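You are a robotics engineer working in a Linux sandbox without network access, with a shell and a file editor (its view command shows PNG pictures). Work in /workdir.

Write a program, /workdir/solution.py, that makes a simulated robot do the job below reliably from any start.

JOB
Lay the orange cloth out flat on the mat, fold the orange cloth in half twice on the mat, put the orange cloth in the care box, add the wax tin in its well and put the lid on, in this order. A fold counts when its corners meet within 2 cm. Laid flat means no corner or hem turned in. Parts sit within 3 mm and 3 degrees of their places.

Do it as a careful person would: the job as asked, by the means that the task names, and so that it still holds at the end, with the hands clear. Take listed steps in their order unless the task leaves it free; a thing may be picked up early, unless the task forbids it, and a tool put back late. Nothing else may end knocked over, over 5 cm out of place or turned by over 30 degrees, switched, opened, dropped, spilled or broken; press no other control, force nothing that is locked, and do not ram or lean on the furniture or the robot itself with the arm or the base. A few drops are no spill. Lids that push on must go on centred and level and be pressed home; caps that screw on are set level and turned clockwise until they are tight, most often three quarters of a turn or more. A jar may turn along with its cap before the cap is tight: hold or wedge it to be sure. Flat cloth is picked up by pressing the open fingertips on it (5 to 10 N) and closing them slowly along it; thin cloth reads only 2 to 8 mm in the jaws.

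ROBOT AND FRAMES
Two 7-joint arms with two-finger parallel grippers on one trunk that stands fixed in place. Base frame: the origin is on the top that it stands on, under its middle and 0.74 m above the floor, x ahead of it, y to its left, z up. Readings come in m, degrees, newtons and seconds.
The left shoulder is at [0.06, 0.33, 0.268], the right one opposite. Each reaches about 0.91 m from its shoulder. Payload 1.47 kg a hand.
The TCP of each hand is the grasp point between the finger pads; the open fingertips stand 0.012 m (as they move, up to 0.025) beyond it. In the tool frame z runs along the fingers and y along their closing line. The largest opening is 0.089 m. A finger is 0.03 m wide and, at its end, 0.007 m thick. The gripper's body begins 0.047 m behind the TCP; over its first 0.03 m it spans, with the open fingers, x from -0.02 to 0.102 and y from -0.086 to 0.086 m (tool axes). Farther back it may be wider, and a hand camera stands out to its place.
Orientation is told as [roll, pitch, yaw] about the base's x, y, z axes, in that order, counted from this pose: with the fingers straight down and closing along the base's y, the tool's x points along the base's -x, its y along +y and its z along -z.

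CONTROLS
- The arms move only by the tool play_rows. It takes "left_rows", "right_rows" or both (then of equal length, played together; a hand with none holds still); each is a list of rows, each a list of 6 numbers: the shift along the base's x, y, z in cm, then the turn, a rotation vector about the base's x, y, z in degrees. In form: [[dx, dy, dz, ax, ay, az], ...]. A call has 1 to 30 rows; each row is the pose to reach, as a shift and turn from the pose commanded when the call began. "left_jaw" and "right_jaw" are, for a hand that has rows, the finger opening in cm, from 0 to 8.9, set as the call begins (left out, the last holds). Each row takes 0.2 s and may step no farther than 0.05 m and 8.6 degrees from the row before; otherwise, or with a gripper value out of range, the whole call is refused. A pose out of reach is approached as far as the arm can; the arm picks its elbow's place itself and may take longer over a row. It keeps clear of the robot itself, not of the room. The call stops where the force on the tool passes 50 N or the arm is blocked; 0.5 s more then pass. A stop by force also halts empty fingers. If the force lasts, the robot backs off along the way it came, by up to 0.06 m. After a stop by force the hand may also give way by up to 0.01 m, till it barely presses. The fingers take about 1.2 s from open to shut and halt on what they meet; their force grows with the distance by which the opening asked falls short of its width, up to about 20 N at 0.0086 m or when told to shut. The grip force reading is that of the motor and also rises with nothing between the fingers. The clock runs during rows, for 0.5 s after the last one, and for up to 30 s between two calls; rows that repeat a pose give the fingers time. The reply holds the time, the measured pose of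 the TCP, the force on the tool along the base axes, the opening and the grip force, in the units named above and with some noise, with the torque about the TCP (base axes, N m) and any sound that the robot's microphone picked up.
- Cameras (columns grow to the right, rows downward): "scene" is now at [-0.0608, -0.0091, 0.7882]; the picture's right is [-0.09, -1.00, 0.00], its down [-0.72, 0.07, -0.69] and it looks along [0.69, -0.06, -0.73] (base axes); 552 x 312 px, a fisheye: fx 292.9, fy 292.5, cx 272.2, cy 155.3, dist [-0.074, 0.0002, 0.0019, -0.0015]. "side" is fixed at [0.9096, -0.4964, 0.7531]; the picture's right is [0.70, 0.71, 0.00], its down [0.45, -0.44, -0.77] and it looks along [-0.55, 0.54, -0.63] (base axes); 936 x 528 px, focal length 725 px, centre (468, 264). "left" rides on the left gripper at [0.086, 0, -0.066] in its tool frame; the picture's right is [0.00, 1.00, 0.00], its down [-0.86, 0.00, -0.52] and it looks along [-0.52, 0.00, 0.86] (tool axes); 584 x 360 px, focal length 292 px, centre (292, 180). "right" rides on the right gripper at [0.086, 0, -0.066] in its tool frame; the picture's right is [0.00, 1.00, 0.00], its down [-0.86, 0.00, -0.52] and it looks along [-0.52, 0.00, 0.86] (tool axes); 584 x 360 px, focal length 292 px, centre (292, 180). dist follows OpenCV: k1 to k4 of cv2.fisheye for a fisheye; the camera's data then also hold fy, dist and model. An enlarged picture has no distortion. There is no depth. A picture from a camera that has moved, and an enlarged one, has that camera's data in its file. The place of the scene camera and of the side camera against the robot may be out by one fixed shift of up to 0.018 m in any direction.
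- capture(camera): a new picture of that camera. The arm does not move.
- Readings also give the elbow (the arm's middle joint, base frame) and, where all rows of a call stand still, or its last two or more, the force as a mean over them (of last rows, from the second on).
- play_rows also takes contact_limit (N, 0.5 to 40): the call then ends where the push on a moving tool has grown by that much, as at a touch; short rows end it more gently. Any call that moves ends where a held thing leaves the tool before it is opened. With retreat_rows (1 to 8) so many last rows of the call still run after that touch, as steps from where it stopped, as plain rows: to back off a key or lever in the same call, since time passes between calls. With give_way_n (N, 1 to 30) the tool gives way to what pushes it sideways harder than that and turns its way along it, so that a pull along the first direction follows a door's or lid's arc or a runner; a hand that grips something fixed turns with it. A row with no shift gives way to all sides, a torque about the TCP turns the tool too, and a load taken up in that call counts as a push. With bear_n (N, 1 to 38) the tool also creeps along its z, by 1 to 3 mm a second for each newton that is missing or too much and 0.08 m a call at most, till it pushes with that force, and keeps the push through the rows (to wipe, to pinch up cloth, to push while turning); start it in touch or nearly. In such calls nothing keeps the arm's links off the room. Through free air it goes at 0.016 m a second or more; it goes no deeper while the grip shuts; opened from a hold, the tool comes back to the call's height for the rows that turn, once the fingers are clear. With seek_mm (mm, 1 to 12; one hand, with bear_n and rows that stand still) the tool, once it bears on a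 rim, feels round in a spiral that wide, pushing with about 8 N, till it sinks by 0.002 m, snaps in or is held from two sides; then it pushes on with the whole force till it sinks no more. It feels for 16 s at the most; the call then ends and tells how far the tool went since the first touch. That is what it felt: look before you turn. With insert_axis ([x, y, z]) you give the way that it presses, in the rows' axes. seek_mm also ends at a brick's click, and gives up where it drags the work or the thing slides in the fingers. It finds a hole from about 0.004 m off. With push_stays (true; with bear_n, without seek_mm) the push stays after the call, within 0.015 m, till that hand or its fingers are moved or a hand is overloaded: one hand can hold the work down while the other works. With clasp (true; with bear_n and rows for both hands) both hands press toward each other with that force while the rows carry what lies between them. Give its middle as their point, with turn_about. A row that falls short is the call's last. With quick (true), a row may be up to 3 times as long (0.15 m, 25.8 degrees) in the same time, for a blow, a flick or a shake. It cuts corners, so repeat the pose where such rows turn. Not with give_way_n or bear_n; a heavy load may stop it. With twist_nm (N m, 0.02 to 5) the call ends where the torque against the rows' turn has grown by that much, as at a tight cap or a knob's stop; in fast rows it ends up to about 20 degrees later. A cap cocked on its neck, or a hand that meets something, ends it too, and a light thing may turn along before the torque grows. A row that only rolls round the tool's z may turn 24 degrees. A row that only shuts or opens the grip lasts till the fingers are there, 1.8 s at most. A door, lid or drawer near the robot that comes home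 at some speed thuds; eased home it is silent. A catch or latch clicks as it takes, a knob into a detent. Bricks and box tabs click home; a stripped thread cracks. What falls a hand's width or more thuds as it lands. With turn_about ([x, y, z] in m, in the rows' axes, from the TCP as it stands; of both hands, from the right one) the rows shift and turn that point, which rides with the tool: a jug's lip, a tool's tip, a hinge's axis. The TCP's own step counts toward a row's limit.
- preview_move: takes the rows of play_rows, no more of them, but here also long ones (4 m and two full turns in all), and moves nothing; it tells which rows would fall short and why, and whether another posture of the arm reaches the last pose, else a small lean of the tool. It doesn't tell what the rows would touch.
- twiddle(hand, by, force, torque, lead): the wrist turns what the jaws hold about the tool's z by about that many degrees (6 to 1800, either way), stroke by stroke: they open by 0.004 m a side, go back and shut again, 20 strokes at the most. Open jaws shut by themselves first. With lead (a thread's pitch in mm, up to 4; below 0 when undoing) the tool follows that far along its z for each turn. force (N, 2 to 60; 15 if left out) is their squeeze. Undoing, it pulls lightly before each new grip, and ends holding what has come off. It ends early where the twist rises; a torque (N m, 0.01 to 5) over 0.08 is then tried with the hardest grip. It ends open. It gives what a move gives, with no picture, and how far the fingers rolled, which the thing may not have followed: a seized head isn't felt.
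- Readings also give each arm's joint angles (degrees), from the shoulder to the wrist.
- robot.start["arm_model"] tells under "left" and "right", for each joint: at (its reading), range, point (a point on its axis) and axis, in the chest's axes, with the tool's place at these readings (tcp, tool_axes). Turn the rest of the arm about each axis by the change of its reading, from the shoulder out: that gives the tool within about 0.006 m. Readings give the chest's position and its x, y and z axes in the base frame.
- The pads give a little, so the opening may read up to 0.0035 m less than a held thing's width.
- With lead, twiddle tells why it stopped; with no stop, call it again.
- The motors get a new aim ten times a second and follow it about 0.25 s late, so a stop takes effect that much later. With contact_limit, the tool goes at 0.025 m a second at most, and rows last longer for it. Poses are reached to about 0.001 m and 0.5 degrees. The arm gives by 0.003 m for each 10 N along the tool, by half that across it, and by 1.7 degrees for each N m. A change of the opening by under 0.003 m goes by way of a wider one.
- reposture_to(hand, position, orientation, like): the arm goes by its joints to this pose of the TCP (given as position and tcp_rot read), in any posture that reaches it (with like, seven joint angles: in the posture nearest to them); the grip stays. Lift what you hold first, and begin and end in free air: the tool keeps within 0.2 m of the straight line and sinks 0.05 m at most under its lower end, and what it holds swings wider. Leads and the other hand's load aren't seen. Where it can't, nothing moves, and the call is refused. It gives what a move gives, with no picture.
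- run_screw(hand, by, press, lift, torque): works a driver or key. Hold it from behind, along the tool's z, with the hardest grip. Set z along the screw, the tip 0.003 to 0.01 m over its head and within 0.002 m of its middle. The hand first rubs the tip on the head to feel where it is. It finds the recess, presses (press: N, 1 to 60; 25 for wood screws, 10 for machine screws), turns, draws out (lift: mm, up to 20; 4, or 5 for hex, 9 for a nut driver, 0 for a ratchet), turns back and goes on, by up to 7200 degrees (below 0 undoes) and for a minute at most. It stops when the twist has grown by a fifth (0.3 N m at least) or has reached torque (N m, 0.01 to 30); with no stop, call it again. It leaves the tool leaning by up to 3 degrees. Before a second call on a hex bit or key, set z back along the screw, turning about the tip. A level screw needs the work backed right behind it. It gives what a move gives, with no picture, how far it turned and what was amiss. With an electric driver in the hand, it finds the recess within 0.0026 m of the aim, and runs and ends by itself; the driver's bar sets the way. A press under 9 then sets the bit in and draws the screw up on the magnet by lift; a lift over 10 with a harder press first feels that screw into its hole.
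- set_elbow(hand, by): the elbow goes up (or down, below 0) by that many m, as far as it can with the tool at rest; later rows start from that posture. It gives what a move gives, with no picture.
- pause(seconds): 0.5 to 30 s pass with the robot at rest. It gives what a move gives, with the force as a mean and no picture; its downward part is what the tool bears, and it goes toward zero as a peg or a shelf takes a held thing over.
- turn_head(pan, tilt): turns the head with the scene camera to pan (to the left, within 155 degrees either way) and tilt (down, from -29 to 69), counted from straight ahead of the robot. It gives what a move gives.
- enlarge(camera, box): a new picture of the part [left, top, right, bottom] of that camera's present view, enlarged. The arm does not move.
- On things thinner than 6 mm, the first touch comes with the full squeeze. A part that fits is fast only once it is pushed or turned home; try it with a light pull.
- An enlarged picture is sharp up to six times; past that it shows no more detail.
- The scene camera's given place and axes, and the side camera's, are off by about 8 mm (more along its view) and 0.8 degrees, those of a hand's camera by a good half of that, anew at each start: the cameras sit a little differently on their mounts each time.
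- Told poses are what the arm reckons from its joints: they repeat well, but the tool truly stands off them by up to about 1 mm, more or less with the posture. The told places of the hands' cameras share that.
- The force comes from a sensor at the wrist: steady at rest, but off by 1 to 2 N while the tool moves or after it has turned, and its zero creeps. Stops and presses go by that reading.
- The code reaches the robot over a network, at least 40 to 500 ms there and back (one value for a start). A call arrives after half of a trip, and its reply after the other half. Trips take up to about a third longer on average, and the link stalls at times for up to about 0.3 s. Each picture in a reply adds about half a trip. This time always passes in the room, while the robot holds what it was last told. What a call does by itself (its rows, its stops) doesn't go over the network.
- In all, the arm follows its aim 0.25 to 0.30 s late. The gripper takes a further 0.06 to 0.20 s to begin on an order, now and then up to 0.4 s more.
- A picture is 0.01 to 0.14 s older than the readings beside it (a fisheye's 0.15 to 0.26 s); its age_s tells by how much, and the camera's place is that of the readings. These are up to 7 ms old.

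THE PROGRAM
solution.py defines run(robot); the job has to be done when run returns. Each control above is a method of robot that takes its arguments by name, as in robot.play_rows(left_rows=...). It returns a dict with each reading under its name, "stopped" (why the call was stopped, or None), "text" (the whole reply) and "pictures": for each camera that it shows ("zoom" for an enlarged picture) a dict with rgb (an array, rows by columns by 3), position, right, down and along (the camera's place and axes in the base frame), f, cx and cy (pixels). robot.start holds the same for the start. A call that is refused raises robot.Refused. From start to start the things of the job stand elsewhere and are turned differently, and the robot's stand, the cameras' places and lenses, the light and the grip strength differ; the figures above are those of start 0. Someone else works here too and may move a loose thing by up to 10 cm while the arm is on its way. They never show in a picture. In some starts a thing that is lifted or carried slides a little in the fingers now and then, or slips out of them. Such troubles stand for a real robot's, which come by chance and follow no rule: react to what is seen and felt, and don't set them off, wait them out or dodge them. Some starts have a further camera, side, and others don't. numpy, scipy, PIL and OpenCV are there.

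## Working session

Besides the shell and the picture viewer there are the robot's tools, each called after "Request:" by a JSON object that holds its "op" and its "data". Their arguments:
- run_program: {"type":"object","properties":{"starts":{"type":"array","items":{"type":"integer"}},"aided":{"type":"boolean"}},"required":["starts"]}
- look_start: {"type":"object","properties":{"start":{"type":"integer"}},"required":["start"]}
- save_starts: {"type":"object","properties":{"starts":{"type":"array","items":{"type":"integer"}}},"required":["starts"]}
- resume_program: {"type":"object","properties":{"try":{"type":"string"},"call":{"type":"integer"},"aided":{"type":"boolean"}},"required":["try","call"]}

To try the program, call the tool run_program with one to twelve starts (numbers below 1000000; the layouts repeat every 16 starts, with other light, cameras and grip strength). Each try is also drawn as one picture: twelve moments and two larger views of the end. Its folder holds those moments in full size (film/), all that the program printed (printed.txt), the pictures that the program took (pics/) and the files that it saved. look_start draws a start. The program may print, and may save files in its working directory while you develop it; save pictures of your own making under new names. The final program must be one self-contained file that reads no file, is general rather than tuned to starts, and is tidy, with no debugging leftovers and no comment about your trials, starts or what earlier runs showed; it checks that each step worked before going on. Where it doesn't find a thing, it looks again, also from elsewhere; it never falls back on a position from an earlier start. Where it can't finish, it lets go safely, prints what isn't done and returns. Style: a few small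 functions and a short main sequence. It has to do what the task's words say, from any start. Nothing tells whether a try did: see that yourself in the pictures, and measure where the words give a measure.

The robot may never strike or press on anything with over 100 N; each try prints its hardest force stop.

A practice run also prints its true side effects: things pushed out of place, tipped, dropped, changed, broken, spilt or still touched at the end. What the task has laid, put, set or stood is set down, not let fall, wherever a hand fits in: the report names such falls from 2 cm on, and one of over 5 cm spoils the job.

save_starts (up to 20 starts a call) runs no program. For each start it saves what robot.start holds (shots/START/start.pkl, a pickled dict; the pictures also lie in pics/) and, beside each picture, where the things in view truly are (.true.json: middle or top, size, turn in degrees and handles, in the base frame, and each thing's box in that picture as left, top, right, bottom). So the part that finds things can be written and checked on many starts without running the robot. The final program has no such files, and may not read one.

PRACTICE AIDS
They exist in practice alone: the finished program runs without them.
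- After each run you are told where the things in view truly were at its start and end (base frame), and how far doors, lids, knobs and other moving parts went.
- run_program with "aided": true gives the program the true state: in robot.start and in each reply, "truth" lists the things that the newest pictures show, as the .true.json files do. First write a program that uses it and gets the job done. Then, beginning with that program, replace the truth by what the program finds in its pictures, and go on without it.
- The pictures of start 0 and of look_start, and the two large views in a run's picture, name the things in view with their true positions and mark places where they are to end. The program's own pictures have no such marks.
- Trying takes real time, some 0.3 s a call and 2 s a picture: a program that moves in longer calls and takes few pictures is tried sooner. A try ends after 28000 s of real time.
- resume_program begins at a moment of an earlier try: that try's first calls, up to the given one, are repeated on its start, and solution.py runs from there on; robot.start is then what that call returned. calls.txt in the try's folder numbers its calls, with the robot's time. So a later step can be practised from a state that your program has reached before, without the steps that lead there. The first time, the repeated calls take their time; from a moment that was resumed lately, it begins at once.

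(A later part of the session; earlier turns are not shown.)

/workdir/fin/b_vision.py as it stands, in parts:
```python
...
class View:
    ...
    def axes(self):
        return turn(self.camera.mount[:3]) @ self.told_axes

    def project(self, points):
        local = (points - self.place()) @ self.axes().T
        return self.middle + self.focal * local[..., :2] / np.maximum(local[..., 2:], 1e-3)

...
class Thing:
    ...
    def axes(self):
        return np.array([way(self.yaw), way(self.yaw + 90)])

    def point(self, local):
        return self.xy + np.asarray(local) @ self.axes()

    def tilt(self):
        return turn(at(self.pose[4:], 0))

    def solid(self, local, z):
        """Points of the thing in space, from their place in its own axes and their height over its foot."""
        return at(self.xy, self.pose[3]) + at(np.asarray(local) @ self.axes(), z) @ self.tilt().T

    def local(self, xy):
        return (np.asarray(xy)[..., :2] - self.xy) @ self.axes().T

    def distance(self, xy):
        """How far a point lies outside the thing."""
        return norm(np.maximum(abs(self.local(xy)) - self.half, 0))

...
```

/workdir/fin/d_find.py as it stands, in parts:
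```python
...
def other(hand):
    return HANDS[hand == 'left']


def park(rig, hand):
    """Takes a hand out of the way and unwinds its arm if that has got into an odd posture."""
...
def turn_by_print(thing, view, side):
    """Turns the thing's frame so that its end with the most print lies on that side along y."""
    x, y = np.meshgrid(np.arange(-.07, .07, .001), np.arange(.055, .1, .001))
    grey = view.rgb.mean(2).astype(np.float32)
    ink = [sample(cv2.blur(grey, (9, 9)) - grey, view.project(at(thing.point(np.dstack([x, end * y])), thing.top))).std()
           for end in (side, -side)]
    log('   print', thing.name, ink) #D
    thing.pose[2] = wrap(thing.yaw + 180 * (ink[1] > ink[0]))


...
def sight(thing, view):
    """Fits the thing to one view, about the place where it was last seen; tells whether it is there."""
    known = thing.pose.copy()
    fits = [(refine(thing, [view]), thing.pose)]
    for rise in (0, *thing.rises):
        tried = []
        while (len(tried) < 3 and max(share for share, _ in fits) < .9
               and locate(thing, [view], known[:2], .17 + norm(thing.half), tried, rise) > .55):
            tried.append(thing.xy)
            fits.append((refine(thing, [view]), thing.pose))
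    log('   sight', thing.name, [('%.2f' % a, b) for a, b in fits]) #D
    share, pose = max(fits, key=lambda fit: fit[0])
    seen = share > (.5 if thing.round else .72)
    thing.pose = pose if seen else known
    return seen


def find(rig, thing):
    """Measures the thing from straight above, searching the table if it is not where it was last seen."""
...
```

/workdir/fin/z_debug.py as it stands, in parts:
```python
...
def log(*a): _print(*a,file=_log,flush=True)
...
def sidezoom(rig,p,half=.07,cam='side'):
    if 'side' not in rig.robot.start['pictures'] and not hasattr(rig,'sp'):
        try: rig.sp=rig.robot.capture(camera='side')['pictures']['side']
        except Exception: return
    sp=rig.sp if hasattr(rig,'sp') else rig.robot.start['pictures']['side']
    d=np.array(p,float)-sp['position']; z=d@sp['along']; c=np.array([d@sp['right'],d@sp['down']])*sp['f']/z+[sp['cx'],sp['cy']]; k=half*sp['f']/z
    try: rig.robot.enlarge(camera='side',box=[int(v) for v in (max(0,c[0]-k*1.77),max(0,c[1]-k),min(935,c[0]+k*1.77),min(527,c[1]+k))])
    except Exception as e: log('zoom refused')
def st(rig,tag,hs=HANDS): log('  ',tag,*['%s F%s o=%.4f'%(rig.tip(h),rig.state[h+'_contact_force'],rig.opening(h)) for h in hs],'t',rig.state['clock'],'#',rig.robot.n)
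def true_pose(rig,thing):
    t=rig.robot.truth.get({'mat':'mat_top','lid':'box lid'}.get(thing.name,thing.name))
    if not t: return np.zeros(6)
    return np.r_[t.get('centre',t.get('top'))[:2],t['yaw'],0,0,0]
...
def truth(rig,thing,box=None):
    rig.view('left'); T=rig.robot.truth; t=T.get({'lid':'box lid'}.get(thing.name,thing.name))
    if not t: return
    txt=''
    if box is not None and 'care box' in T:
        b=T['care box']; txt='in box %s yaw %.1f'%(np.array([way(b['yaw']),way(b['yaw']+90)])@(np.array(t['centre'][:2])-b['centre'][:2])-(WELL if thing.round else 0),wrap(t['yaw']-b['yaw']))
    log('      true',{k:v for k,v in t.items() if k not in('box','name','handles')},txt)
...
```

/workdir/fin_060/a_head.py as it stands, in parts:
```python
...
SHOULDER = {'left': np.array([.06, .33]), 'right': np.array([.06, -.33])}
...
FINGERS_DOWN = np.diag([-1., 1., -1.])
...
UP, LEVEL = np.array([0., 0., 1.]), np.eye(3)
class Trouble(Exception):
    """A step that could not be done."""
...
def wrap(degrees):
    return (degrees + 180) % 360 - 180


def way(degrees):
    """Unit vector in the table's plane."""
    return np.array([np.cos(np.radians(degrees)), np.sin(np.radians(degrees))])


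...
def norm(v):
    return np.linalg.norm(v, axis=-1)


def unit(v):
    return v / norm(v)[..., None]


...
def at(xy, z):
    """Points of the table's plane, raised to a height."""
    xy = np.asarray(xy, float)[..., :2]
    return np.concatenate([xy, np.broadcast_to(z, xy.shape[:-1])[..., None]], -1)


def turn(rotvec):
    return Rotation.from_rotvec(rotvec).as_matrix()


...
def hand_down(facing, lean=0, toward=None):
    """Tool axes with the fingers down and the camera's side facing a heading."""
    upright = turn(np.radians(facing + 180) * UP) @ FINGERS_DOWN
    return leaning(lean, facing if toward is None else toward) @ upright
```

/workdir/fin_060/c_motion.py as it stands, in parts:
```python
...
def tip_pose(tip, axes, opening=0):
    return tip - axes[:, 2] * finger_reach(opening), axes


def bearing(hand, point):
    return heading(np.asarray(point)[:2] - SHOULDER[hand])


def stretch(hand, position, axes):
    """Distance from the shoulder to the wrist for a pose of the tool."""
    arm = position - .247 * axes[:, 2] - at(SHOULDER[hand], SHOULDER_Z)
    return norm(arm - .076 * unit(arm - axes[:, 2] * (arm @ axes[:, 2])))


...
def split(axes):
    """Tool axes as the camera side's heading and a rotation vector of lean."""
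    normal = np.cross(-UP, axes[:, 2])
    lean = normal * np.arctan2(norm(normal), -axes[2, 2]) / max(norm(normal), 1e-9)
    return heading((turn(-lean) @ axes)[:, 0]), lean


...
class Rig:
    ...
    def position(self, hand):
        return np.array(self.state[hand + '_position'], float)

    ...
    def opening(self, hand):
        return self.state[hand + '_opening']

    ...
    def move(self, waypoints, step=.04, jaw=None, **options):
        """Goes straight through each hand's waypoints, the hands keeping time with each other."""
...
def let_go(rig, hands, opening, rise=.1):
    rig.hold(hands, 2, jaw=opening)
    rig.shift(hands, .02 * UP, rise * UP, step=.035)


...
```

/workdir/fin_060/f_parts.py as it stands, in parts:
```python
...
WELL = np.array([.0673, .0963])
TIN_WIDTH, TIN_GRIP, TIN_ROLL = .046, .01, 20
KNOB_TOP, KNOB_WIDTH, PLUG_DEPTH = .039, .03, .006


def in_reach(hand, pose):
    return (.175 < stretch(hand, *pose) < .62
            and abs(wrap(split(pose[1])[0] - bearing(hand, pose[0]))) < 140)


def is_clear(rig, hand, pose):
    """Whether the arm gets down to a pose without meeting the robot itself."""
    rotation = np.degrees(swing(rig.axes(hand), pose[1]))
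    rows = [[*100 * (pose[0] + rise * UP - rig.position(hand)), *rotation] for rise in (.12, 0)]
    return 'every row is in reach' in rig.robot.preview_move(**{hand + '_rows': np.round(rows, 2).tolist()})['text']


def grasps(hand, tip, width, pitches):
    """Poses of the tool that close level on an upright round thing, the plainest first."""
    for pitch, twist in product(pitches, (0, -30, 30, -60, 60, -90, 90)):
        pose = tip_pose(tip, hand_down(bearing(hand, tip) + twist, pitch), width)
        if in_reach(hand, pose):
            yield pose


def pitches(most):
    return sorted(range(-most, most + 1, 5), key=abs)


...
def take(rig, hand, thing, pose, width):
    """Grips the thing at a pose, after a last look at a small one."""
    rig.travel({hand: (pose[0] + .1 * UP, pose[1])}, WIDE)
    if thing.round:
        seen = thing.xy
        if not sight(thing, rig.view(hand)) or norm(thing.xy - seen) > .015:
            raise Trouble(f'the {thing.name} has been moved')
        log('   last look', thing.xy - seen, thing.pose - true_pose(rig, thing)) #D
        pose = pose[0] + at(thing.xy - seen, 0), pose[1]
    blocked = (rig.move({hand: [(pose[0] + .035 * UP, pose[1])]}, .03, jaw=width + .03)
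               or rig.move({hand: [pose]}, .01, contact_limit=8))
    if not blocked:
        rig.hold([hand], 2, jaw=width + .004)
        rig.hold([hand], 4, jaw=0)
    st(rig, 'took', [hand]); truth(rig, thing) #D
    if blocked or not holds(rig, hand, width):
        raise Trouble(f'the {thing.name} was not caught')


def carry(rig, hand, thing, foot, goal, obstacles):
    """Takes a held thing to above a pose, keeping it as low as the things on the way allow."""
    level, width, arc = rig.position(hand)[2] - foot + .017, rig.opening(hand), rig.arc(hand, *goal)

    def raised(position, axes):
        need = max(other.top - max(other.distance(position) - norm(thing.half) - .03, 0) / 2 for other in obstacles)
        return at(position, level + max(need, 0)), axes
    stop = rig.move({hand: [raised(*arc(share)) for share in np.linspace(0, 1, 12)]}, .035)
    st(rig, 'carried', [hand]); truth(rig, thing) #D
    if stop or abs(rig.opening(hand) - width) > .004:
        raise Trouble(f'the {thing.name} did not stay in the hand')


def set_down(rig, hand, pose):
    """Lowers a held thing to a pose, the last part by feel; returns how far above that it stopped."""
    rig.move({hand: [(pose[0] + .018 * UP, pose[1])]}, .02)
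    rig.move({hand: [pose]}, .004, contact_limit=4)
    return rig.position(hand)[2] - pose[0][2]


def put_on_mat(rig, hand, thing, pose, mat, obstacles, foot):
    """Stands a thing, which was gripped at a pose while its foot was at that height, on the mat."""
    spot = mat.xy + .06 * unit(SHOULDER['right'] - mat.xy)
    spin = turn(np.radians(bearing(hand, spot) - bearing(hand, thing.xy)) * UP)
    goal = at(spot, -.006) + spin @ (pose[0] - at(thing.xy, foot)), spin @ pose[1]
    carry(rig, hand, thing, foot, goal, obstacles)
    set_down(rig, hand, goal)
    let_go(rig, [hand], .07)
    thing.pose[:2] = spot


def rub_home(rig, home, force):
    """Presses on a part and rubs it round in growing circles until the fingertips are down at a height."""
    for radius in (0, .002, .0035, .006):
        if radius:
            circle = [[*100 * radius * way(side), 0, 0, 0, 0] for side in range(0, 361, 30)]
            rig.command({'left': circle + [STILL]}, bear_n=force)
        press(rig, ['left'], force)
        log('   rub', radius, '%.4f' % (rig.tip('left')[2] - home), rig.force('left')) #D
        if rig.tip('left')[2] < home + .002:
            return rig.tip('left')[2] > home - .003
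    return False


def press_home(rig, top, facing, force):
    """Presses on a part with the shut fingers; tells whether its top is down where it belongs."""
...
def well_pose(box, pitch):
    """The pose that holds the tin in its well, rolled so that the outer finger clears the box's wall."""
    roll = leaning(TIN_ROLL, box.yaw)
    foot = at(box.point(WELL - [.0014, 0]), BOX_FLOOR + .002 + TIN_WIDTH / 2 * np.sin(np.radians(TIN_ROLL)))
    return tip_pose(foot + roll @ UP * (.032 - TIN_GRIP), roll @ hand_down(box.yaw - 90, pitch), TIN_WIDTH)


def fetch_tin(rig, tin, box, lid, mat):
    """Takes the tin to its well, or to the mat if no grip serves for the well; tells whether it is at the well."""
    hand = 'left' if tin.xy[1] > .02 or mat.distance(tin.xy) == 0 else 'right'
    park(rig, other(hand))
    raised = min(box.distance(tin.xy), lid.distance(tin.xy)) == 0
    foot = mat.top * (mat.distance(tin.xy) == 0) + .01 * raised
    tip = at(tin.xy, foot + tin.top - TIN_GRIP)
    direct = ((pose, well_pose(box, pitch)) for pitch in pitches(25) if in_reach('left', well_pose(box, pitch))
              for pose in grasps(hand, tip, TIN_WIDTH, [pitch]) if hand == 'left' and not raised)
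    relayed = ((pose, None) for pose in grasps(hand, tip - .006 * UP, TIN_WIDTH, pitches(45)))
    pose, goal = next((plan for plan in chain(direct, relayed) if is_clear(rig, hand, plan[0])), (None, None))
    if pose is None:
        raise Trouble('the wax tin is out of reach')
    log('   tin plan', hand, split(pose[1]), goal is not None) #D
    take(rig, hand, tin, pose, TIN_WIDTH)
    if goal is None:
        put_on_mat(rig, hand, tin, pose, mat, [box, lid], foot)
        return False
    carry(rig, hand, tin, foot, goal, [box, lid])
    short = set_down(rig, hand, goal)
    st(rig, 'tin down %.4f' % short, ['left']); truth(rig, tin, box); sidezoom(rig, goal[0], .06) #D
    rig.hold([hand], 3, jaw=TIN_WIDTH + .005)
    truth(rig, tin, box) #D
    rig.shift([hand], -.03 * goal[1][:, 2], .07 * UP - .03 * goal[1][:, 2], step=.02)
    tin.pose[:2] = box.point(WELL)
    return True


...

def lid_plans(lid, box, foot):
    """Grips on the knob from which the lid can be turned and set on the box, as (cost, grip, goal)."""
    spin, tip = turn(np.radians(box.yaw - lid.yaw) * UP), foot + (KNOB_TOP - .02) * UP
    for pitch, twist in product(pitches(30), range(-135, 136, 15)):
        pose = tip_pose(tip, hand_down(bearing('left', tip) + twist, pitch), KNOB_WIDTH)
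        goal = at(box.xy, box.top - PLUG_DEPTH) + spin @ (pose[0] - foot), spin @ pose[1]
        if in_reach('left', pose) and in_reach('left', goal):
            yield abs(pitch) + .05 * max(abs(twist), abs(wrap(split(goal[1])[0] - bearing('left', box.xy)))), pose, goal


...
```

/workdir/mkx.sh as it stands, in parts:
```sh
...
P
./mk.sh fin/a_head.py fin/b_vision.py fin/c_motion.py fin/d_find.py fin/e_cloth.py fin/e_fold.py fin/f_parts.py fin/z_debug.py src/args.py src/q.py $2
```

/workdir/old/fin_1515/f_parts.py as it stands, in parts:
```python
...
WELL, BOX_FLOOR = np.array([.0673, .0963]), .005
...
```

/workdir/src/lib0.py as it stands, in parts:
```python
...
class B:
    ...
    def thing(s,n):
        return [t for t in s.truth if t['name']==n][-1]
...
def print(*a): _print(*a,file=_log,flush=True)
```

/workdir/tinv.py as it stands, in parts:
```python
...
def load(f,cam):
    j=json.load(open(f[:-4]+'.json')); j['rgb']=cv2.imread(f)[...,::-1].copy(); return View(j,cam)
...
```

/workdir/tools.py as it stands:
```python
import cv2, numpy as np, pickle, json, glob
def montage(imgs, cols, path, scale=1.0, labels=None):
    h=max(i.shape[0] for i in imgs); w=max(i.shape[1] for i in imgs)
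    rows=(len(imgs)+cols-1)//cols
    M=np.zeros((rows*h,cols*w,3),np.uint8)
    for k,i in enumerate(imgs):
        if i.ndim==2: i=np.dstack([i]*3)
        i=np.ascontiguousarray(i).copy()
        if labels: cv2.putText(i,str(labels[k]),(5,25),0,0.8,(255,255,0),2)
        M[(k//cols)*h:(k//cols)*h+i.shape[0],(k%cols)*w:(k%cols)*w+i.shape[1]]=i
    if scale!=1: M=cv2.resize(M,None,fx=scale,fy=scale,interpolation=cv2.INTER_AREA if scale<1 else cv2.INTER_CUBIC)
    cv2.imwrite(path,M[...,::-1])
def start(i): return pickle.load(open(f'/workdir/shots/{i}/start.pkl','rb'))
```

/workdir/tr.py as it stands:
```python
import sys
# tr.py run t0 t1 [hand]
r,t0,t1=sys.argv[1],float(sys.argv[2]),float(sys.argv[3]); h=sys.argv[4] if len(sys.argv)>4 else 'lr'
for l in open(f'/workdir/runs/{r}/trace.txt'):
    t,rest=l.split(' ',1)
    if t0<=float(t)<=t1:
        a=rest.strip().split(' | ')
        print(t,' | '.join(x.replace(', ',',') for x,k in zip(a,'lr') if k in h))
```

```bash
cd /workdir; python3 - <<'P'
s=open('fin/f_parts.py').read()
a=s.index('def grasps('); b=s.index('def pitches(')
s=s[:a]+'''def grasps(hand, thing, height, width, pitches, twists=(0, -30, 30, -60, 60, -90, 90)):
    """Poses of the tool that close squarely on a thing's axis at a height, the plainest first."""
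    tip = thing.solid([0, 0], height)
    for pitch, twist in product(pitches, twists):
        pose = tip_pose(tip, thing.tilt() @ hand_down(bearing(hand, tip) + twist, pitch), width)
        if in_reach(hand, pose):
            yield pose


'''+s[b:]
a=s.index('def carry('); b=s.index('def set_down(')
s=s[:a]+'''def moved(thing, pose, foot, spin):
    """Where the tool goes to stand a thing, which it grips at a pose, level at a place and turned by some degrees."""
    rotation = turn(np.radians(spin) * UP) @ thing.tilt().T
    return foot + rotation @ (pose[0] - thing.solid([0, 0], 0)), rotation @ pose[1]


def carry(rig, hand, thing, goal, obstacles):
    """Takes a held thing to above a pose, clear of the arm's base and as low as the things on the way allow."""
    level, width = rig.position(hand)[2] - thing.pose[3] + .017, rig.opening(hand)

    def raised(position, axes, radius):
        xy = SHOULDER[hand] + max(radius, norm(position[:2] - SHOULDER[hand])) * way(bearing(hand, position))
        need = max(other.top - max(other.distance(xy) - norm(thing.half) - .03, 0) / 2 for other in obstacles)
        return at(xy, level + max(need, 0)), axes
    stop = rig.move({hand: [raised(rig.position(hand), thing.tilt().T @ rig.axes(hand), 0)]}, .03)
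    arc = rig.arc(hand, *goal)
    stop = stop or rig.move({hand: [raised(*arc(share), norm(thing.half) + .1) for share in np.linspace(0, 1, 12)]}, .035)
    st(rig, 'carried', [hand]); truth(rig, thing) #D
    if stop or abs(rig.opening(hand) - width) > .004:
        raise Trouble(f'the {thing.name} did not stay in the hand')


'''+s[b:]
a=s.index('def put_on_mat('); b=s.index('def rub_home(')
s=s[:a]+'''def put_on_mat(rig, hand, thing, mat, obstacles):
    """Stands the thing that the hand has just gripped on the mat."""
    spot = mat.xy + .06 * unit(SHOULDER['right'] - mat.xy)
    spin = bearing(hand, spot) - bearing(hand, thing.xy)
    goal = moved(thing, rig.pose(hand), at(spot, -.006), spin)
    carry(rig, hand, thing, goal, obstacles)
    set_down(rig, hand, goal)
    let_go(rig, [hand], .07)
    thing.pose = np.r_[spot, thing.yaw + spin, mat.top, 0, 0]


'''+s[b:]
a=s.index('def fetch_tin('); b=s.index("    short = set_down(rig, hand, goal)\n    st(rig, 'tin down")
s=s[:a]+'''def crowding(pose, box):
    """By how much the fingers, opened for the tin, come too near to the box's walls."""
    points = pose[0] + np.array([(0, 0), *product((-.016, .016), (-.05, .05))]) @ pose[1].T[:2]
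    outside = (abs(box.local(points)) - box.half).max(1) + .004
    return max(.009 - (outside * np.sign(outside[0])).min(), 0)


def fetch_tin(rig, tin, box, lid, mat):
    """Takes the tin to its well, or to the mat if no grip serves for the well; tells whether it is at the well."""
    hand = 'left' if tin.xy[1] > .02 or mat.distance(tin.xy) == 0 else 'right'
    park(rig, other(hand))
    raised = min(box.distance(tin.xy), lid.distance(tin.xy)) == 0
    tin.pose[3], height = mat.top * (mat.distance(tin.xy) == 0) + .012 * raised, tin.top - TIN_GRIP
    plans = [(pose, well_pose(box, pitch)) for pitch in pitches(25) if in_reach('left', well_pose(box, pitch))
             for pose in grasps(hand, tin, height, TIN_WIDTH, [pitch]) if hand == 'left' and not raised]
    plans += [(pose, None) for pose in grasps(hand, tin, height - .006, TIN_WIDTH, pitches(45))]
    plans.sort(key=lambda plan: round(crowding(plan[0], box) / .004))
    pose, goal = next((plan for plan in plans if is_clear(rig, hand, plan[0])), (None, None))
    if pose is None:
        raise Trouble('the wax tin is out of reach')
    log('   tin plan', hand, split(pose[1]), goal is not None) #D
    take(rig, hand, tin, pose, TIN_WIDTH)
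    if goal is None:
        put_on_mat(rig, hand, tin, mat, [box, lid])
        return False
    carry(rig, hand, tin, goal, [box, lid])
'''+s[b:]
s=s.replace("    tin.pose[:2] = box.point(WELL)\n","    tin.pose[:4] = *box.point(WELL), 0, BOX_FLOOR\n")
a=s.index('def lid_plans(')
s=s[:a]+'''def lid_plans(lid, box):
    """Grips on the knob from which the lid can be turned and set on the box, as (cost, grip, goal)."""
    for pitch in pitches(30):
        for pose in grasps('left', lid, KNOB_GRIP, KNOB_WIDTH, [pitch], range(-135, 136, 15)):
            goal = moved(lid, pose, at(box.xy, box.top - PLUG_DEPTH), box.yaw - lid.yaw)
            if in_reach('left', goal):
                yield abs(pitch) + .05 * max(abs(twist_of('left', pose)), abs(twist_of('left', goal))), pose, goal


def find_lid(rig, lid, box, mat):
    """Measures the lid; if it has come to lie on something, it is first laid on the mat."""
    view = find(rig, lid)
    if lid.pose[3] > .012:
        take(rig, 'left', lid, next(grasps('left', lid, KNOB_GRIP, KNOB_WIDTH, pitches(30)), None), KNOB_WIDTH)
        put_on_mat(rig, 'left', lid, mat, [box])
        view = find(rig, lid)
    lid.pose[3:] = mat.top * (mat.distance(lid.xy) == 0), 0, 0
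    turn_by_print(lid, view, -1)


def put_lid(rig, lid, box, mat):
    """Sets the lid on the box and presses it home; if it does not go in, it is laid on the mat."""
    find_lid(rig, lid, box, mat)
    find(rig, box)
    find_lid(rig, lid, box, mat)
    _, pose, goal = min(lid_plans(lid, box), key=lambda plan: plan[0], default=(0, None, None))
    log('   lid plan', lid.pose - true_pose(rig, lid), box.pose - true_pose(rig, box)) #D
    take(rig, 'left', lid, pose, KNOB_WIDTH)
    carry(rig, 'left', lid, goal, [box])
    short = set_down(rig, 'left', goal)
    st(rig, 'lid down %.4f' % short, ['left']); truth(rig, lid, box); sidezoom(rig, goal[0], .13) #D
    lid.pose = box.pose + [0, 0, 0, box.top - PLUG_DEPTH, 0, 0]
    if not rub_home(rig, lid.pose[3] + KNOB_GRIP, 6):
        put_on_mat(rig, 'left', lid, mat, [box])
        raise Trouble('the lid did not go on')
    let_go(rig, ['left'], .06)
    truth(rig, lid, box) #D
    if not press_home(rig, lid.solid([0, 0], KNOB_TOP), box.yaw - 90, 6):
        raise Trouble('the lid does not sit on the box')
    truth(rig, lid, box) #D


'''
s=s.replace("KNOB_TOP, KNOB_WIDTH, PLUG_DEPTH = .039, .03, .006","KNOB_TOP, KNOB_GRIP, KNOB_WIDTH, PLUG_DEPTH = .039, .019, .03, .006")
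s=s.replace('''def in_reach(hand, pose):
    return (.175 < stretch(hand, *pose) < .62
            and abs(wrap(split(pose[1])[0] - bearing(hand, pose[0]))) < 140)
''','''def twist_of(hand, pose):
    return wrap(split(pose[1])[0] - bearing(hand, pose[0]))


def in_reach(hand, pose):
    return .175 < stretch(hand, *pose) < .62 and abs(twist_of(hand, pose)) < 140
''')
s=s.replace('''    """Grips the thing at a pose, after a last look at a small one."""
''','''    """Grips the thing at a pose, after a last look at a small one."""
    if pose is None:
        raise Trouble(f'the {thing.name} is out of reach')
''')
s=s.replace('''    if pose is None:
        raise Trouble('the wax tin is out of reach')
    log('   tin plan', hand, split(pose[1]), goal is not None) #D
''','''    log('   tin plan', hand, pose and split(pose[1]), goal is not None) #D
''')
open('fin/f_parts.py','w').write(s)
s=open('fin/d_find.py').read()
s=s.replace("seen = share > (.5 if thing.round else .72)","seen = share > (.5 if thing.round or pose[3] > .02 else .72)")
s=s.replace("view.project(at(thing.point(np.dstack([x, end * y])), thing.top))","view.project(thing.solid(np.dstack([x, end * y]), thing.top))")
open('fin/d_find.py','w').write(s)
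P
python3 - <<'P'
import glob,re,cv2,numpy as np
from tools import montage
ims=[]
for d in sorted(glob.glob('runs/060_*')):
    L=open(d+'/log.txt').read().splitlines(); prev=''
    for i,l in enumerate(L):
        m=re.match(r'#(\d+) call \d+ t \d+ (\S+).* share (\S+)',l)
        if not m: continue
        if prev=='draw' and m.group(2) not in('FLAT',):
            print(d[-2:],l,L[i+2].strip(),L[i+1].strip()[5:])
            im=cv2.imread(d+'/dbg_%02d.png'%int(m.group(1)))[...,::-1].copy(); cv2.putText(im,d[-2:]+' '+m.group(1),(5,30),0,1,(255,255,0),2); ims.append(cv2.resize(im,(400,400)))
        prev=m.group(2)
montage(ims,5,'tmp/m.png')
P
```

```text
36 #7 call 130 t 335 side 0.1 share 1.001 quad [0.2972 0.302  0.2857 0.2971] [0.0065 0.0028 0.0049 0.0046] [[0.198, 0.304, 0.004], [0.489, 0.274, 0.002], [0.467, -0.007, 0.004], [0.17, 0.011, 0.004]] 1.0 0.016
36 #10 call 168 t 437 side 0.1 share 0.976 quad [0.293  0.3029 0.2853 0.2872] [0.0105 0.001  0.0018 0.004 ] [[0.495, 0.274, 0.002], [0.216, 0.301, 0.014], [0.17, 0.01, 0.004], [0.462, -0.008, 0.011]] 0.98 0.017
36 #13 call 207 t 539 side 0.7 share 0.971 quad [0.2872 0.296  0.2901 0.2915] [0.0129 0.0043 0.0117 0.003 ] [[0.176, 0.295, 0.009], [0.463, 0.28, 0.004], [0.45, 0.001, 0.016], [0.176, 0.004, 0.004]] 0.97 0.019
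38 #21 call 355 t 795 hem 0.4 share 0.959 quad [0.2663 0.2924 0.2998 0.3033] [0.0141 0.0083 0.0052 0.0034] [[0.393, -0.143, 0.004], [0.217, 0.094, 0.004], [0.387, 0.269, 0.005], [0.603, 0.066, 0.004]] 0.95 0.035
38 #24 call 396 t 891 side 0.3 share 0.956 quad [0.2686 0.2953 0.2964 0.3005] [0.0145 0.008  0.005  0.0037] [[0.394, -0.142, 0.004], [0.215, 0.093, 0.004], [0.391, 0.268, 0.004], [0.603, 0.064, 0.004]] 0.95 0.028
41 #5 call 100 t 241 side 0.1 share 0.998 quad [0.2988 0.307  0.2954 0.2774] [0.0075 0.0018 0.0042 0.005 ] [[0.473, 0.296, 0.004], [0.468, 0.003, 0.004], [0.171, 0.01, 0.009], [0.213, 0.292, 0.004]] 1.0 0.019
42 #10 call 178 t 411 side -0.1 share 0.935 quad [0.2636 0.2868 0.2968 0.2947] [0.0014 0.0037 0.0063 0.0033] [[0.167, 0.285, 0.011], [0.159, 0.03, 0.01], [0.446, -0.014, 0.008], [0.461, 0.273, 0.01]] 0.93 0.02
43 #17 call 297 t 715 draw share 1.005 quad [0.2991 0.3052 0.2851 0.2957] [0.008  0.0031 0.0068 0.0029] [[0.461, -0.012, 0.007], [0.167, 0.011, 0.009], [0.204, 0.304, 0.008], [0.494, 0.264, 0.001]] 0.99 0.017
44 #7 call 131 t 314 hem 0.3 share 0.977 quad [0.2997 0.2734 0.2976 0.3001] [0.0038 0.0071 0.0066 0.005 ] [[0.462, -0.04, 0.005], [0.455, 0.253, 0.004], [0.159, 0.235, 0.008], [0.166, -0.024, 0.004]] 0.98 0.028
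45 #11 call 194 t 480 side 0.0 share 0.949 quad [0.2898 0.2985 0.2911 0.2701] [0.0039 0.003  0.0028 0.0025] [[0.459, -0.009, 0.004], [0.165, 0.013, 0.004], [0.219, 0.291, 0.004], [0.48, 0.278, 0.004]] 0.95 0.02
47 #8 call 144 t 343 draw share 0.997 quad [0.2953 0.2971 0.2864 0.2992] [0.0045 0.001  0.0032 0.0055] [[0.197, 0.303, 0.005], [0.179, 0.012, 0.011], [0.473, -0.005, 0.006], [0.489, 0.277, 0.006]] 0.99 0.017
47 #14 call 225 t 518 draw share 0.972 quad [0.2975 0.296  0.2705 0.3011] [0.0072 0.0031 0.0031 0.0067] [[0.206, 0.301, 0.005], [0.173, 0.011, 0.009], [0.466, -0.004, 0.006], [0.494, 0.258, 0.01]] 0.97 0.022
47 #15 call 235 t 540 side -0.0 share 0.974 quad [0.3018 0.2961 0.2711 0.2976] [0.0073 0.0045 0.0015 0.0079] [[0.19, 0.313, 0.006], [0.161, 0.021, 0.009], [0.45, 0.001, 0.006], [0.48, 0.26, 0.01]] 0.97 0.021
47 #19 call 289 t 677 side 0.4 share 0.952 quad [0.2965 0.2962 0.2632 0.2987] [0.0116 0.0037 0.0045 0.003 ] [[0.207, 0.3, 0.007], [0.17, 0.01, 0.007], [0.458, -0.006, 0.007], [0.496, 0.243, 0.005]] 0.95 0.023
```

View /workdir/tmp/m.png

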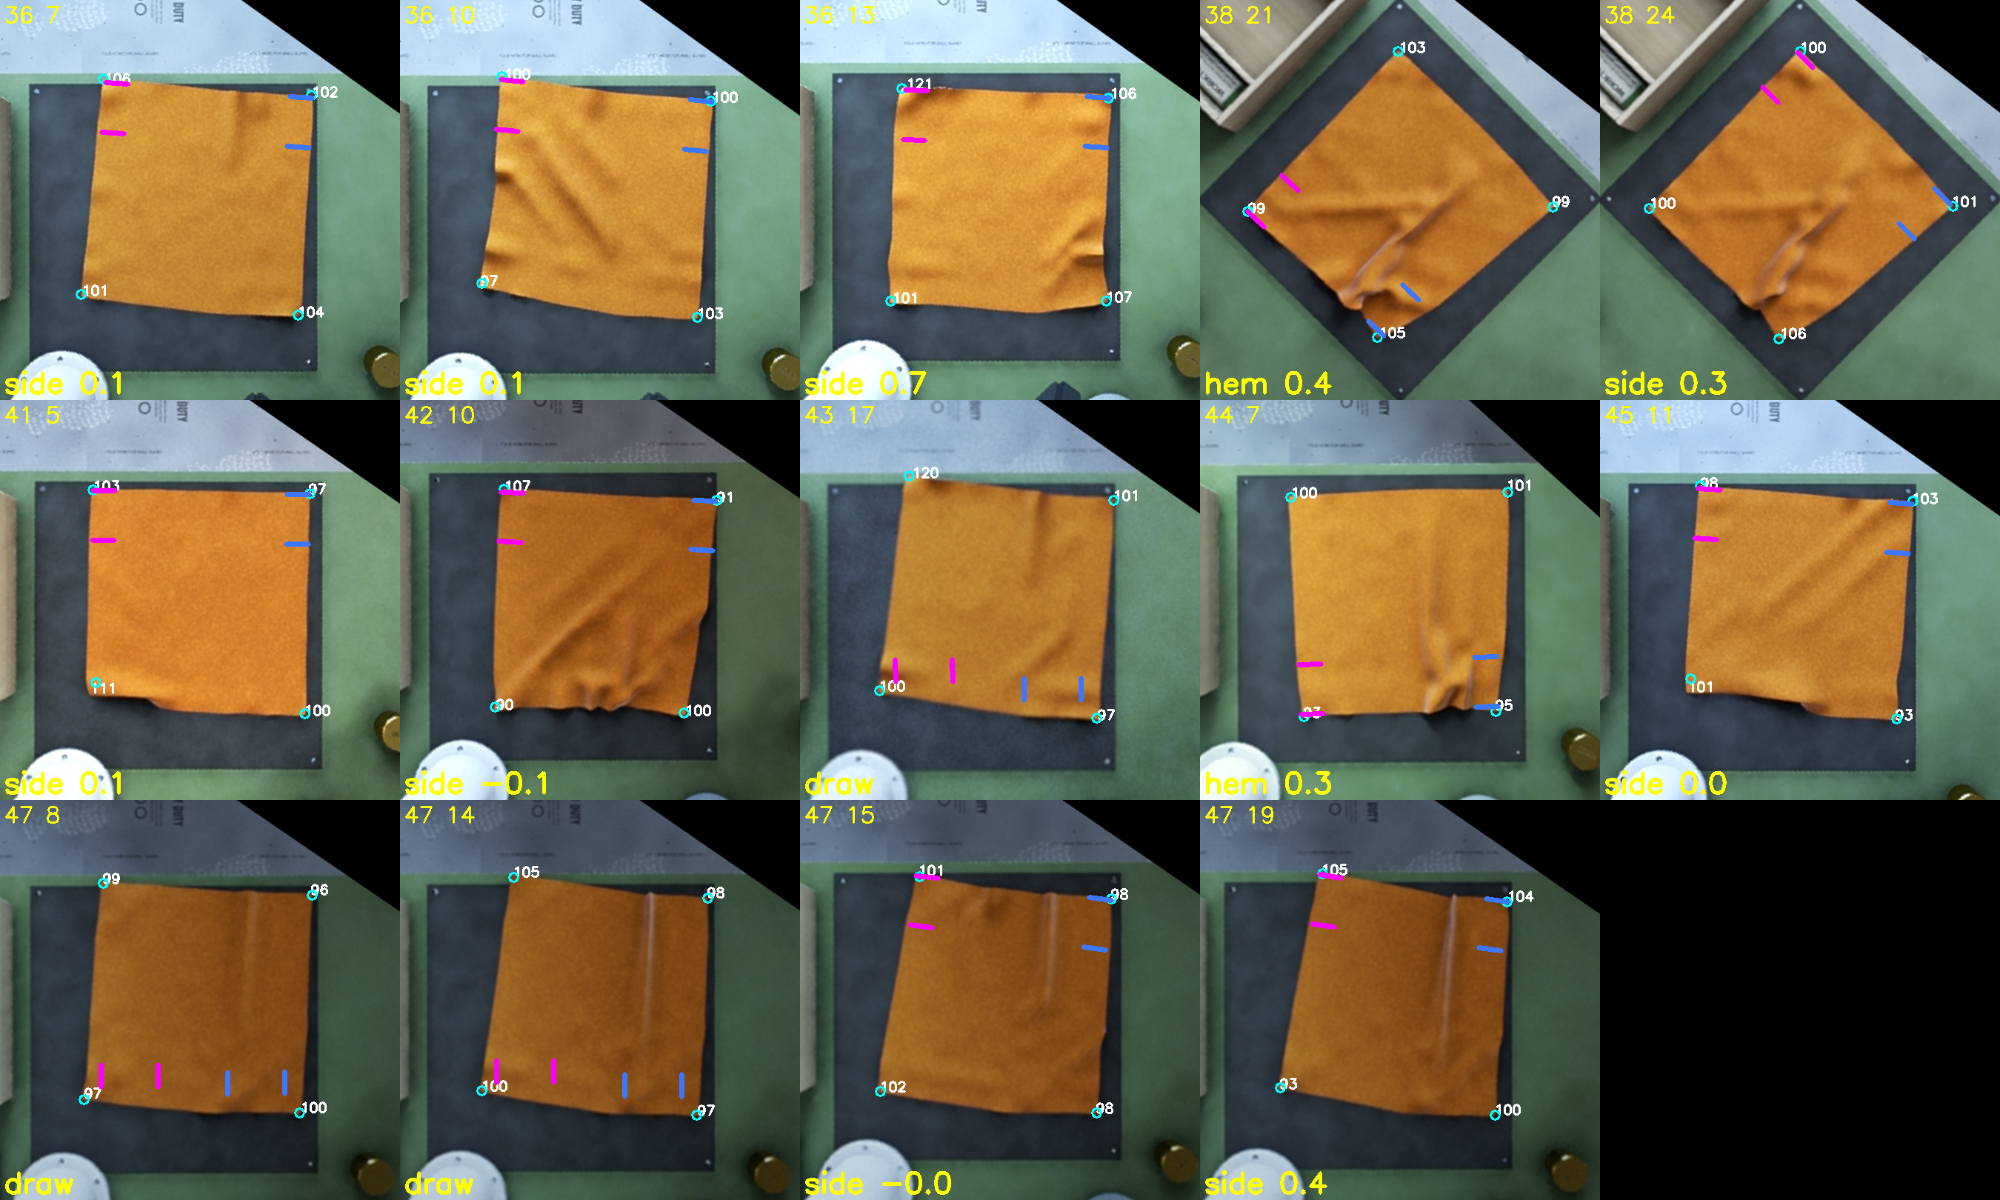

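```bash
cd /workdir; grep -E "^#" runs/060_start47/log.txt | sed -n 7,10p; python3 tr.py 060_start47 322 345 | cut -c1-260; grep -E "^#|STOP" runs/060_start47/log.txt | sed -n 8,30p | cut -c1-170; sed -n 128,142p runs/060_start47/calls.txt | cut -c1-300
```

```text
#6 call 120 t 284 hem 0.9 share 0.622
#7 call 134 t 322 draw share 0.641
#8 call 144 t 343 draw share 0.997
#9 call 154 t 365 FLAT share 0.991
325.5 [0.3779,0.3097,0.1178] [0.0,-28.4,-179.9] F[-0.2,0.5,-0.3] o0.07 q[11.9,3.7,-9.2,131.1,1.9,73.7,1.6] | [0.3374,0.062,0.1133] [0.2,0.0,-179.9] F[0.2,-0.3,0.1] o0.07 q[-1.8,20.6,59.2,122.9,-23.8,48.9,71.9] #135
326.7 [0.3776,0.3092,0.1183] [0.0,-28.3,-179.9] F[-0.2,0.0,-0.2] o0.07 q[11.9,3.5,-9.2,131.2,1.9,73.6,1.7] | [0.3375,0.0615,0.1125] [0.1,0.1,-180.0] F[0.0,-0.3,0.1] o0.07 q[6.1,16.7,50.4,123.6,-17.9,47.0,67.6] #136
328.1 [0.3722,0.27,0.0676] [-0.1,-28.4,-179.9] F[-0.4,-0.1,0.0] o0.07 q[14.5,9.5,-6.3,133.8,5.3,65.0,4.7] | [0.3423,0.1008,0.0628] [0.1,0.1,-180.0] F[-0.6,-0.2,0.2] o0.07 q[16.6,29.3,42.7,116.4,-28.3,44.9,76.3] #137
330.4 [0.3722,0.2698,0.0302] [0.0,-27.7,-180.0] F[0.1,-0.1,0.2] o0.07 q[14.3,14.3,-5.8,135.2,6.3,58.2,3.7] | [0.3426,0.101,0.0259] [-0.3,-0.1,-179.9] F[0.0,0.0,0.1] o0.07 q[19.1,33.6,39.0,116.7,-32.0,40.3,78.5] #138
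331.5 [0.3711,0.27,0.0275] [0.1,-27.4,180.0] F[-0.5,0.5,7.0] o0.0707 q[14.3,14.4,-5.8,135.7,6.3,57.4,3.6] | [0.3427,0.1015,0.0231] [-0.1,-0.1,-179.9] F[-1.1,-1.0,6.2] o0.0707 q[19.7,34.0,38.5,116.4,-32.3,40.4,78.8] #139
335.3 [0.2036,0.2458,0.0294] [0.0,-27.6,-180.0] F[0.2,0.0,0.2] o0.07 q[20.0,-10.9,0.2,167.3,12.0,50.3,10.3] | [0.2169,0.0715,0.0224] [-1.0,0.4,179.6] F[6.3,1.2,8.3] o0.0713 q[23.0,21.1,43.2,136.8,-29.6,29.7,90.6] #140
336.7 [0.2038,0.2463,0.1294] [0.0,-27.4,-179.9] F[0.0,0.1,-0.3] o0.07 q[18.4,-31.6,0.1,162.0,8.8,76.0,14.5] | [0.2109,0.0684,0.1174] [-0.5,0.0,-179.9] F[-0.3,-0.1,0.0] o0.07 q[10.8,1.7,58.5,135.9,-1.8,42.8,70.5] #141
340.4 [0.204,0.2461,0.1293] [0.0,-27.6,-180.0] F[0.1,-0.1,0.1] o0.07 q[18.4,-31.2,0.1,161.8,8.8,76.0,14.4] | [0.2999,-0.451,0.3005] [-0.1,0.0,160.1] F[0.0,-0.1,0.2] o0.07 q[-12.3,-42.9,-10.3,140.3,-6.9,82.2,1.0] #142
343.0 [0.2819,0.1766,0.4443] [0.3,24.8,145.4] F[0.2,0.1,0.1] o0.0887 q[29.1,-56.3,2.1,131.5,3.8,80.0,-3.9] | [0.3,-0.4502,0.3004] [0.0,-0.1,160.1] F[-0.3,-0.1,0.4] o0.07 q[-12.3,-42.9,-10.1,140.4,-7.0,82.2,1.2] #143
   STOP #84 193.4 stopped in row 5 (left hand): the force on the tool changed by as much as was asked; the commanded pose now lies on the row's line
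#4 call 91 t 210 side 3.1 share 0.458
   STOP #98 230.2 stopped in row 4 (right hand): the force on the tool changed by as much as was asked; the commanded pose now lies on the row's lin
#5 call 105 t 243 hem 0.7 share 0.835
   STOP #113 265.6 stopped in row 3 (left hand): the force on the tool changed by as much as was asked; the commanded pose now lies on the row's line
#6 call 120 t 284 hem 0.9 share 0.622
   STOP #127 303.4 stopped in row 3 (left hand): the force on the tool changed by as much as was asked; the commanded pose now lies on the row's line
#7 call 134 t 322 draw share 0.641
#8 call 144 t 343 draw share 0.997
   STOP #150 357.1 stopped in row 3 (left hand): the held thing left the tool; the commanded pose is now the measured one
#9 call 154 t 365 FLAT share 0.991
   STOP #159 377.4 stopped in row 1 (left hand): the force on the tool passed its limit at 50 N (the readings are from after the stop); the commanded
   STOP #162 383.0 stopped in row 3 (right hand): the force on the tool changed by as much as was asked; the commanded pose now lies on the row's lin
#10 call 169 t 400 FOLDED share 0.518
#11 call 186 t 421 side 0.2 share 0.519
   STOP #194 442.4 stopped in row 3 (right hand): the force on the tool changed by as much as was asked; the commanded pose now lies on the row's lin
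#12 call 201 t 458 hem 0.5 share 0.885
   STOP #209 480.1 stopped in row 3 (right hand): the force on the tool changed by as much as was asked; the commanded pose now lies on the row's lin
#13 call 216 t 498 draw share 0.709
#14 call 225 t 518 draw share 0.972
   STOP #231 532.1 stopped in row 3 (right hand): the held thing left the tool; the commanded pose is now the measured one
#15 call 235 t 540 side -0.0 share 0.974
   STOP #242 561.1 stopped in row 5 (right hand): the force on the tool changed by as much as was asked; the commanded pose now lies on the row's lin
128 303.6 s capture
129 308.1 s play_rows
130 310.0 s play_rows
131 312.0 s play_rows
132 317.0 s play_rows
133 321.6 s play_rows
134 321.8 s capture
135 325.5 s play_rows
136 326.7 s set_elbow
137 328.1 s play_rows
138 330.4 s play_rows
139 331.5 s play_rows
140 335.3 s play_rows
141 336.7 s play_rows
142 340.4 s play_rows
```

```bash
cd /workdir; cat > tdraw.py <<'P'
from tinv import *
import pickle
def parse(l):
    t=float(l.split()[0]); n=int(l.split('#')[1]); v=[json.loads(x) for x in re.findall(r'\[[^\]]*\]',l)]
    return t,n,v
for d in sorted(glob.glob('runs/%s_*'%sys.argv[1])):
    T=[parse(l) for l in open(d+'/trace.txt')]; L=open(d+'/log.txt').read()
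    if '90.' not in L.split('mat [')[1][:60] and '89.' not in L.split('mat [')[1][:60]: continue
    for m in re.finditer(r'call (\d+) t \d+ draw',L):
        n0=int(m.group(1)); S=[r for r in T if n0<r[1]<n0+10]
        k=[i for i in range(1,len(S)) if S[i][2][0][2]-S[i-1][2][0][2]>.08 and S[i-1][2][0][2]<.04][0]
        a,b=S[k-2][2],S[k-1][2]; R=Rotation.from_euler('xyz',b[1],degrees=True).as_matrix()@FINGERS_DOWN
        print(d[-2:],n0,a[0],b[0],b[1][1],'F',b[2],b[6],'q',b[3],'stretch %.3f r %.3f'%(stretch('left',np.array(b[0]),R),norm(np.array(b[0][:2])-SHOULDER['left'])))
P
python3 tdraw.py 060; python3 -c "
import pickle;s=pickle.load(open('shots/0/start.pkl','rb'));print([j['range'] for j in s['arm_model']['left']['joints']] if 'joints' in s['arm_model']['left'] else s['arm_model']['left'])"
```

```text
36 118 [0.3478, 0.2557, 0.0276] [0.2053, 0.2441, 0.0286] -28.0 F [-0.1, 0.1, -0.2] [5.5, 0.8, 7.1] q [16.2, -9.7, 4.6, 166.4, 13.1, 50.6, 9.8] stretch 0.208 r 0.169
36 159 [0.3457, 0.2263, 0.0269] [0.2078, 0.2433, 0.0275] -26.7 F [1.8, -0.6, 2.0] [5.9, -0.7, 7.7] q [43.7, -11.3, -24.7, 167.2, 5.5, 48.5, 15.9] stretch 0.205 r 0.171
36 197 [0.3224, 0.1924, 0.0271] [0.2187, 0.2441, 0.0271] -24.9 F [0.0, -4.0, 2.9] [6.8, 1.2, 7.4] q [28.8, -10.3, -9.4, 166.8, 9.2, 47.3, 11.9] stretch 0.207 r 0.180
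36 236 [0.3278, 0.2234, 0.0276] [0.2102, 0.2439, 0.0275] -26.6 F [3.1, 0.5, 4.5] [5.8, -0.7, 7.2] q [40.8, -10.9, -22.0, 167.0, 6.4, 48.4, 14.7] stretch 0.206 r 0.173
41 91 [0.3351, 0.2176, 0.0273] [0.2126, 0.2442, 0.0263] -26.7 F [3.9, -0.6, 4.6] [5.8, -0.1, 7.2] q [23.9, -9.4, -4.1, 166.4, 11.1, 48.7, 10.6] stretch 0.209 r 0.175
41 129 [0.338, 0.2216, 0.0269] [0.2175, 0.2451, 0.0276] -25.6 F [3.0, -0.5, 4.4] [6.1, -0.5, 7.4] q [43.7, -10.9, -25.8, 166.6, 4.8, 47.6, 15.5] stretch 0.209 r 0.179
42 169 [0.332, 0.2231, 0.0268] [0.216, 0.2445, 0.0273] -25.8 F [3.2, -0.6, 4.2] [6.2, 0.6, 6.9] q [33.2, -10.1, -14.1, 166.5, 8.2, 48.0, 13.2] stretch 0.208 r 0.178
{'at': [65.38, -35.09, -26.94, 125.26, -15.14, 86.91, -136.37], 'range': [[-175.0, 175.0], [-116.0, 118.0], [-175.0, 175.0], [-3.0, 181.0], [-175.0, 175.0], [-95.0, 178.0], [-175.0, 175.0]], 'point': [[0.06, 0.33, 0.0], [0.06, 0.33, 0.0], [-0.0102, 0.4831, 0.2398], [0.0274, 0.4582, 0.2667], [0.2918, 0.234, 0.3229], [0.2918, 0.234, 0.3229], [0.3468, 0.1816, 0.2259]], 'axis': [[0.0, 0.0, -1.0], [0.9091, 0.4166, 0.0], [0.2395, -0.5226, -0.8183], [0.656, 0.7084, -0.2604], [-0.7227, 0.689, 0.054], [0.6901, 0.7238, 0.0003], [-0.0001, -0.0004, 1.0]], 'slides': [False, False, False, False, False, False, False], 'tcp': [0.3468, 0.1817, 0.0761], 'tool_axes': [[-1.0, 0.0, -0.0001], [0.0, 1.0, 0.0004], [0.0001, 0.0004, -1.0]]}Traceback (most recent call last):
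  File "/workdir/tdraw.py", line 11, in <module>
    k=[i for i in range(1,len(S)) if S[i][2][0][2]-S[i-1][2][0][2]>.08 and S[i-1][2][0][2]<.04][0]
      ~~~~~~~~~~~~~~~~~~~~~~~~~~~~~~~~~~~~~~~~~~~~~~~~~~~~~~~~~~~~~~~~~~~~~~~~~~~~~~~~~~~~~~~~~^^^
IndexError: list index out of range
```

```bash
cd /workdir; cat > tst.py <<'P'
from tinv import *
rows=[]
for d in sorted(glob.glob('runs/06*')+glob.glob('runs/057*')):
    for l in open(d+'/trace.txt'):
        v=[json.loads(x) for x in re.findall(r'\[[^\]]*\]',l)]
        for h,b in (('left',v[:4]),('right',v[4:])):
            R=Rotation.from_euler('xyz',b[1],degrees=True).as_matrix()@FINGERS_DOWN
            rows.append([stretch(h,np.array(b[0]),R),*b[3],*b[0],h=='left'])
r=np.array(rows); r=r[r[:,0]<.235]
for lo in np.arange(.15,.235,.005):
    k=r[(r[:,0]>=lo)&(r[:,0]<lo+.005)]
    if len(k): print('%.3f'%lo,len(k),'q4',k[:,4].min(),k[:,4].max(),'z',k[:,10].min(),k[:,10].max())
print(r[np.argsort(-r[:,4])[:12]])
P
python3 tst.py; grep -n "\.17 \|\.175 \|\.2 < stretch" fin/*.py
```

```text
0.150 1 q4 168.1 168.1 z 0.0496 0.0496
0.160 4 q4 174.6 175.0 z 0.025 0.0286
0.165 42 q4 173.4 174.9 z 0.0252 0.0325
0.170 124 q4 172.7 174.0 z 0.0251 0.0714
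0.175 87 q4 171.6 173.0 z 0.0235 0.1172
0.180 46 q4 167.3 172.1 z 0.0235 0.1163
0.185 115 q4 142.5 171.0 z 0.0235 0.1183
0.190 101 q4 166.9 170.2 z 0.0238 0.1204
0.195 166 q4 165.2 169.2 z 0.0243 0.19
0.200 149 q4 140.3 168.2 z 0.0225 0.2053
0.205 131 q4 138.4 167.3 z 0.0248 0.2062
0.210 95 q4 163.1 166.3 z 0.0214 0.1955
0.215 140 q4 138.3 165.3 z 0.0206 0.1957
0.220 151 q4 137.0 164.4 z 0.023 0.1552
0.225 117 q4 135.7 163.5 z 0.025 0.234
0.230 140 q4 138.1 162.4 z 0.0192 0.2347
[[  0.1649  33.     -18.8     13.     175.      -1.8     49.6    -11.3
    0.1626  -0.2577   0.025    0.    ]
 [  0.163   21.6    -16.9     13.3    174.9    -17.8     48.5    -20.5
    0.1973  -0.306    0.025    0.    ]
 [  0.1651  32.2    -18.6     25.9    174.9     -7.2     48.8    -21.8
    0.1698  -0.2555   0.0256   0.    ]
 [  0.1628  21.8    -17.      13.5    174.9    -17.7     48.7    -20.1
    0.1968  -0.3056   0.0254   0.    ]
 [  0.1662  33.1    -18.8     13.2    174.8     -1.8     49.9    -11.1
    0.1626  -0.2571   0.0258   0.    ]
 [  0.1657  32.2    -18.4     26.     174.7     -7.2     49.     -21.6
    0.1698  -0.2553   0.0259   0.    ]
 [  0.1667  13.2    -19.7     24.2    174.6     -3.2     43.8    -25.
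    0.2068  -0.273    0.0252   0.    ]
 [  0.1675  13.3    -19.7     24.4    174.6     -3.2     44.     -24.8
    0.2066  -0.2727   0.0255   0.    ]
 [  0.165   22.2    -17.6     13.6    174.6    -17.      49.7    -20.3
    0.1977  -0.304    0.0286   0.    ]
 [  0.1667  32.8    -19.4     25.9    174.6     -6.5     50.     -22.1
    0.1694  -0.2536   0.029    0.    ]
 [  0.1669  33.3    -19.7     13.2    174.6     -1.5     50.8    -11.2
    0.1633  -0.2558   0.0287   0.    ]
 [  0.1678  15.9    -18.7     -2.     174.4     -2.5     33.8     -5.7
    0.2556   0.2819   0.0261   1.    ]]
fin/c_motion.py:30:        if .17 < stretch(hand, tip_pose(tip, tilted)[0], tilted) < .625:
fin/c_motion.py:174:            if .2 < stretch(hand, position, axes) < .6:
fin/d_find.py:91:               and locate(thing, [view], known[:2], .17 + norm(thing.half), tried, rise) > .55):
fin/e_cloth.py:303:        if length > .17 and cost < 3 and abs(wrap(heading(along) - (mat.yaw + 90) / 2)) < 88:
fin/f_parts.py:13:    return .175 < stretch(hand, *pose) < .62 and abs(twist_of(hand, pose)) < 140
```

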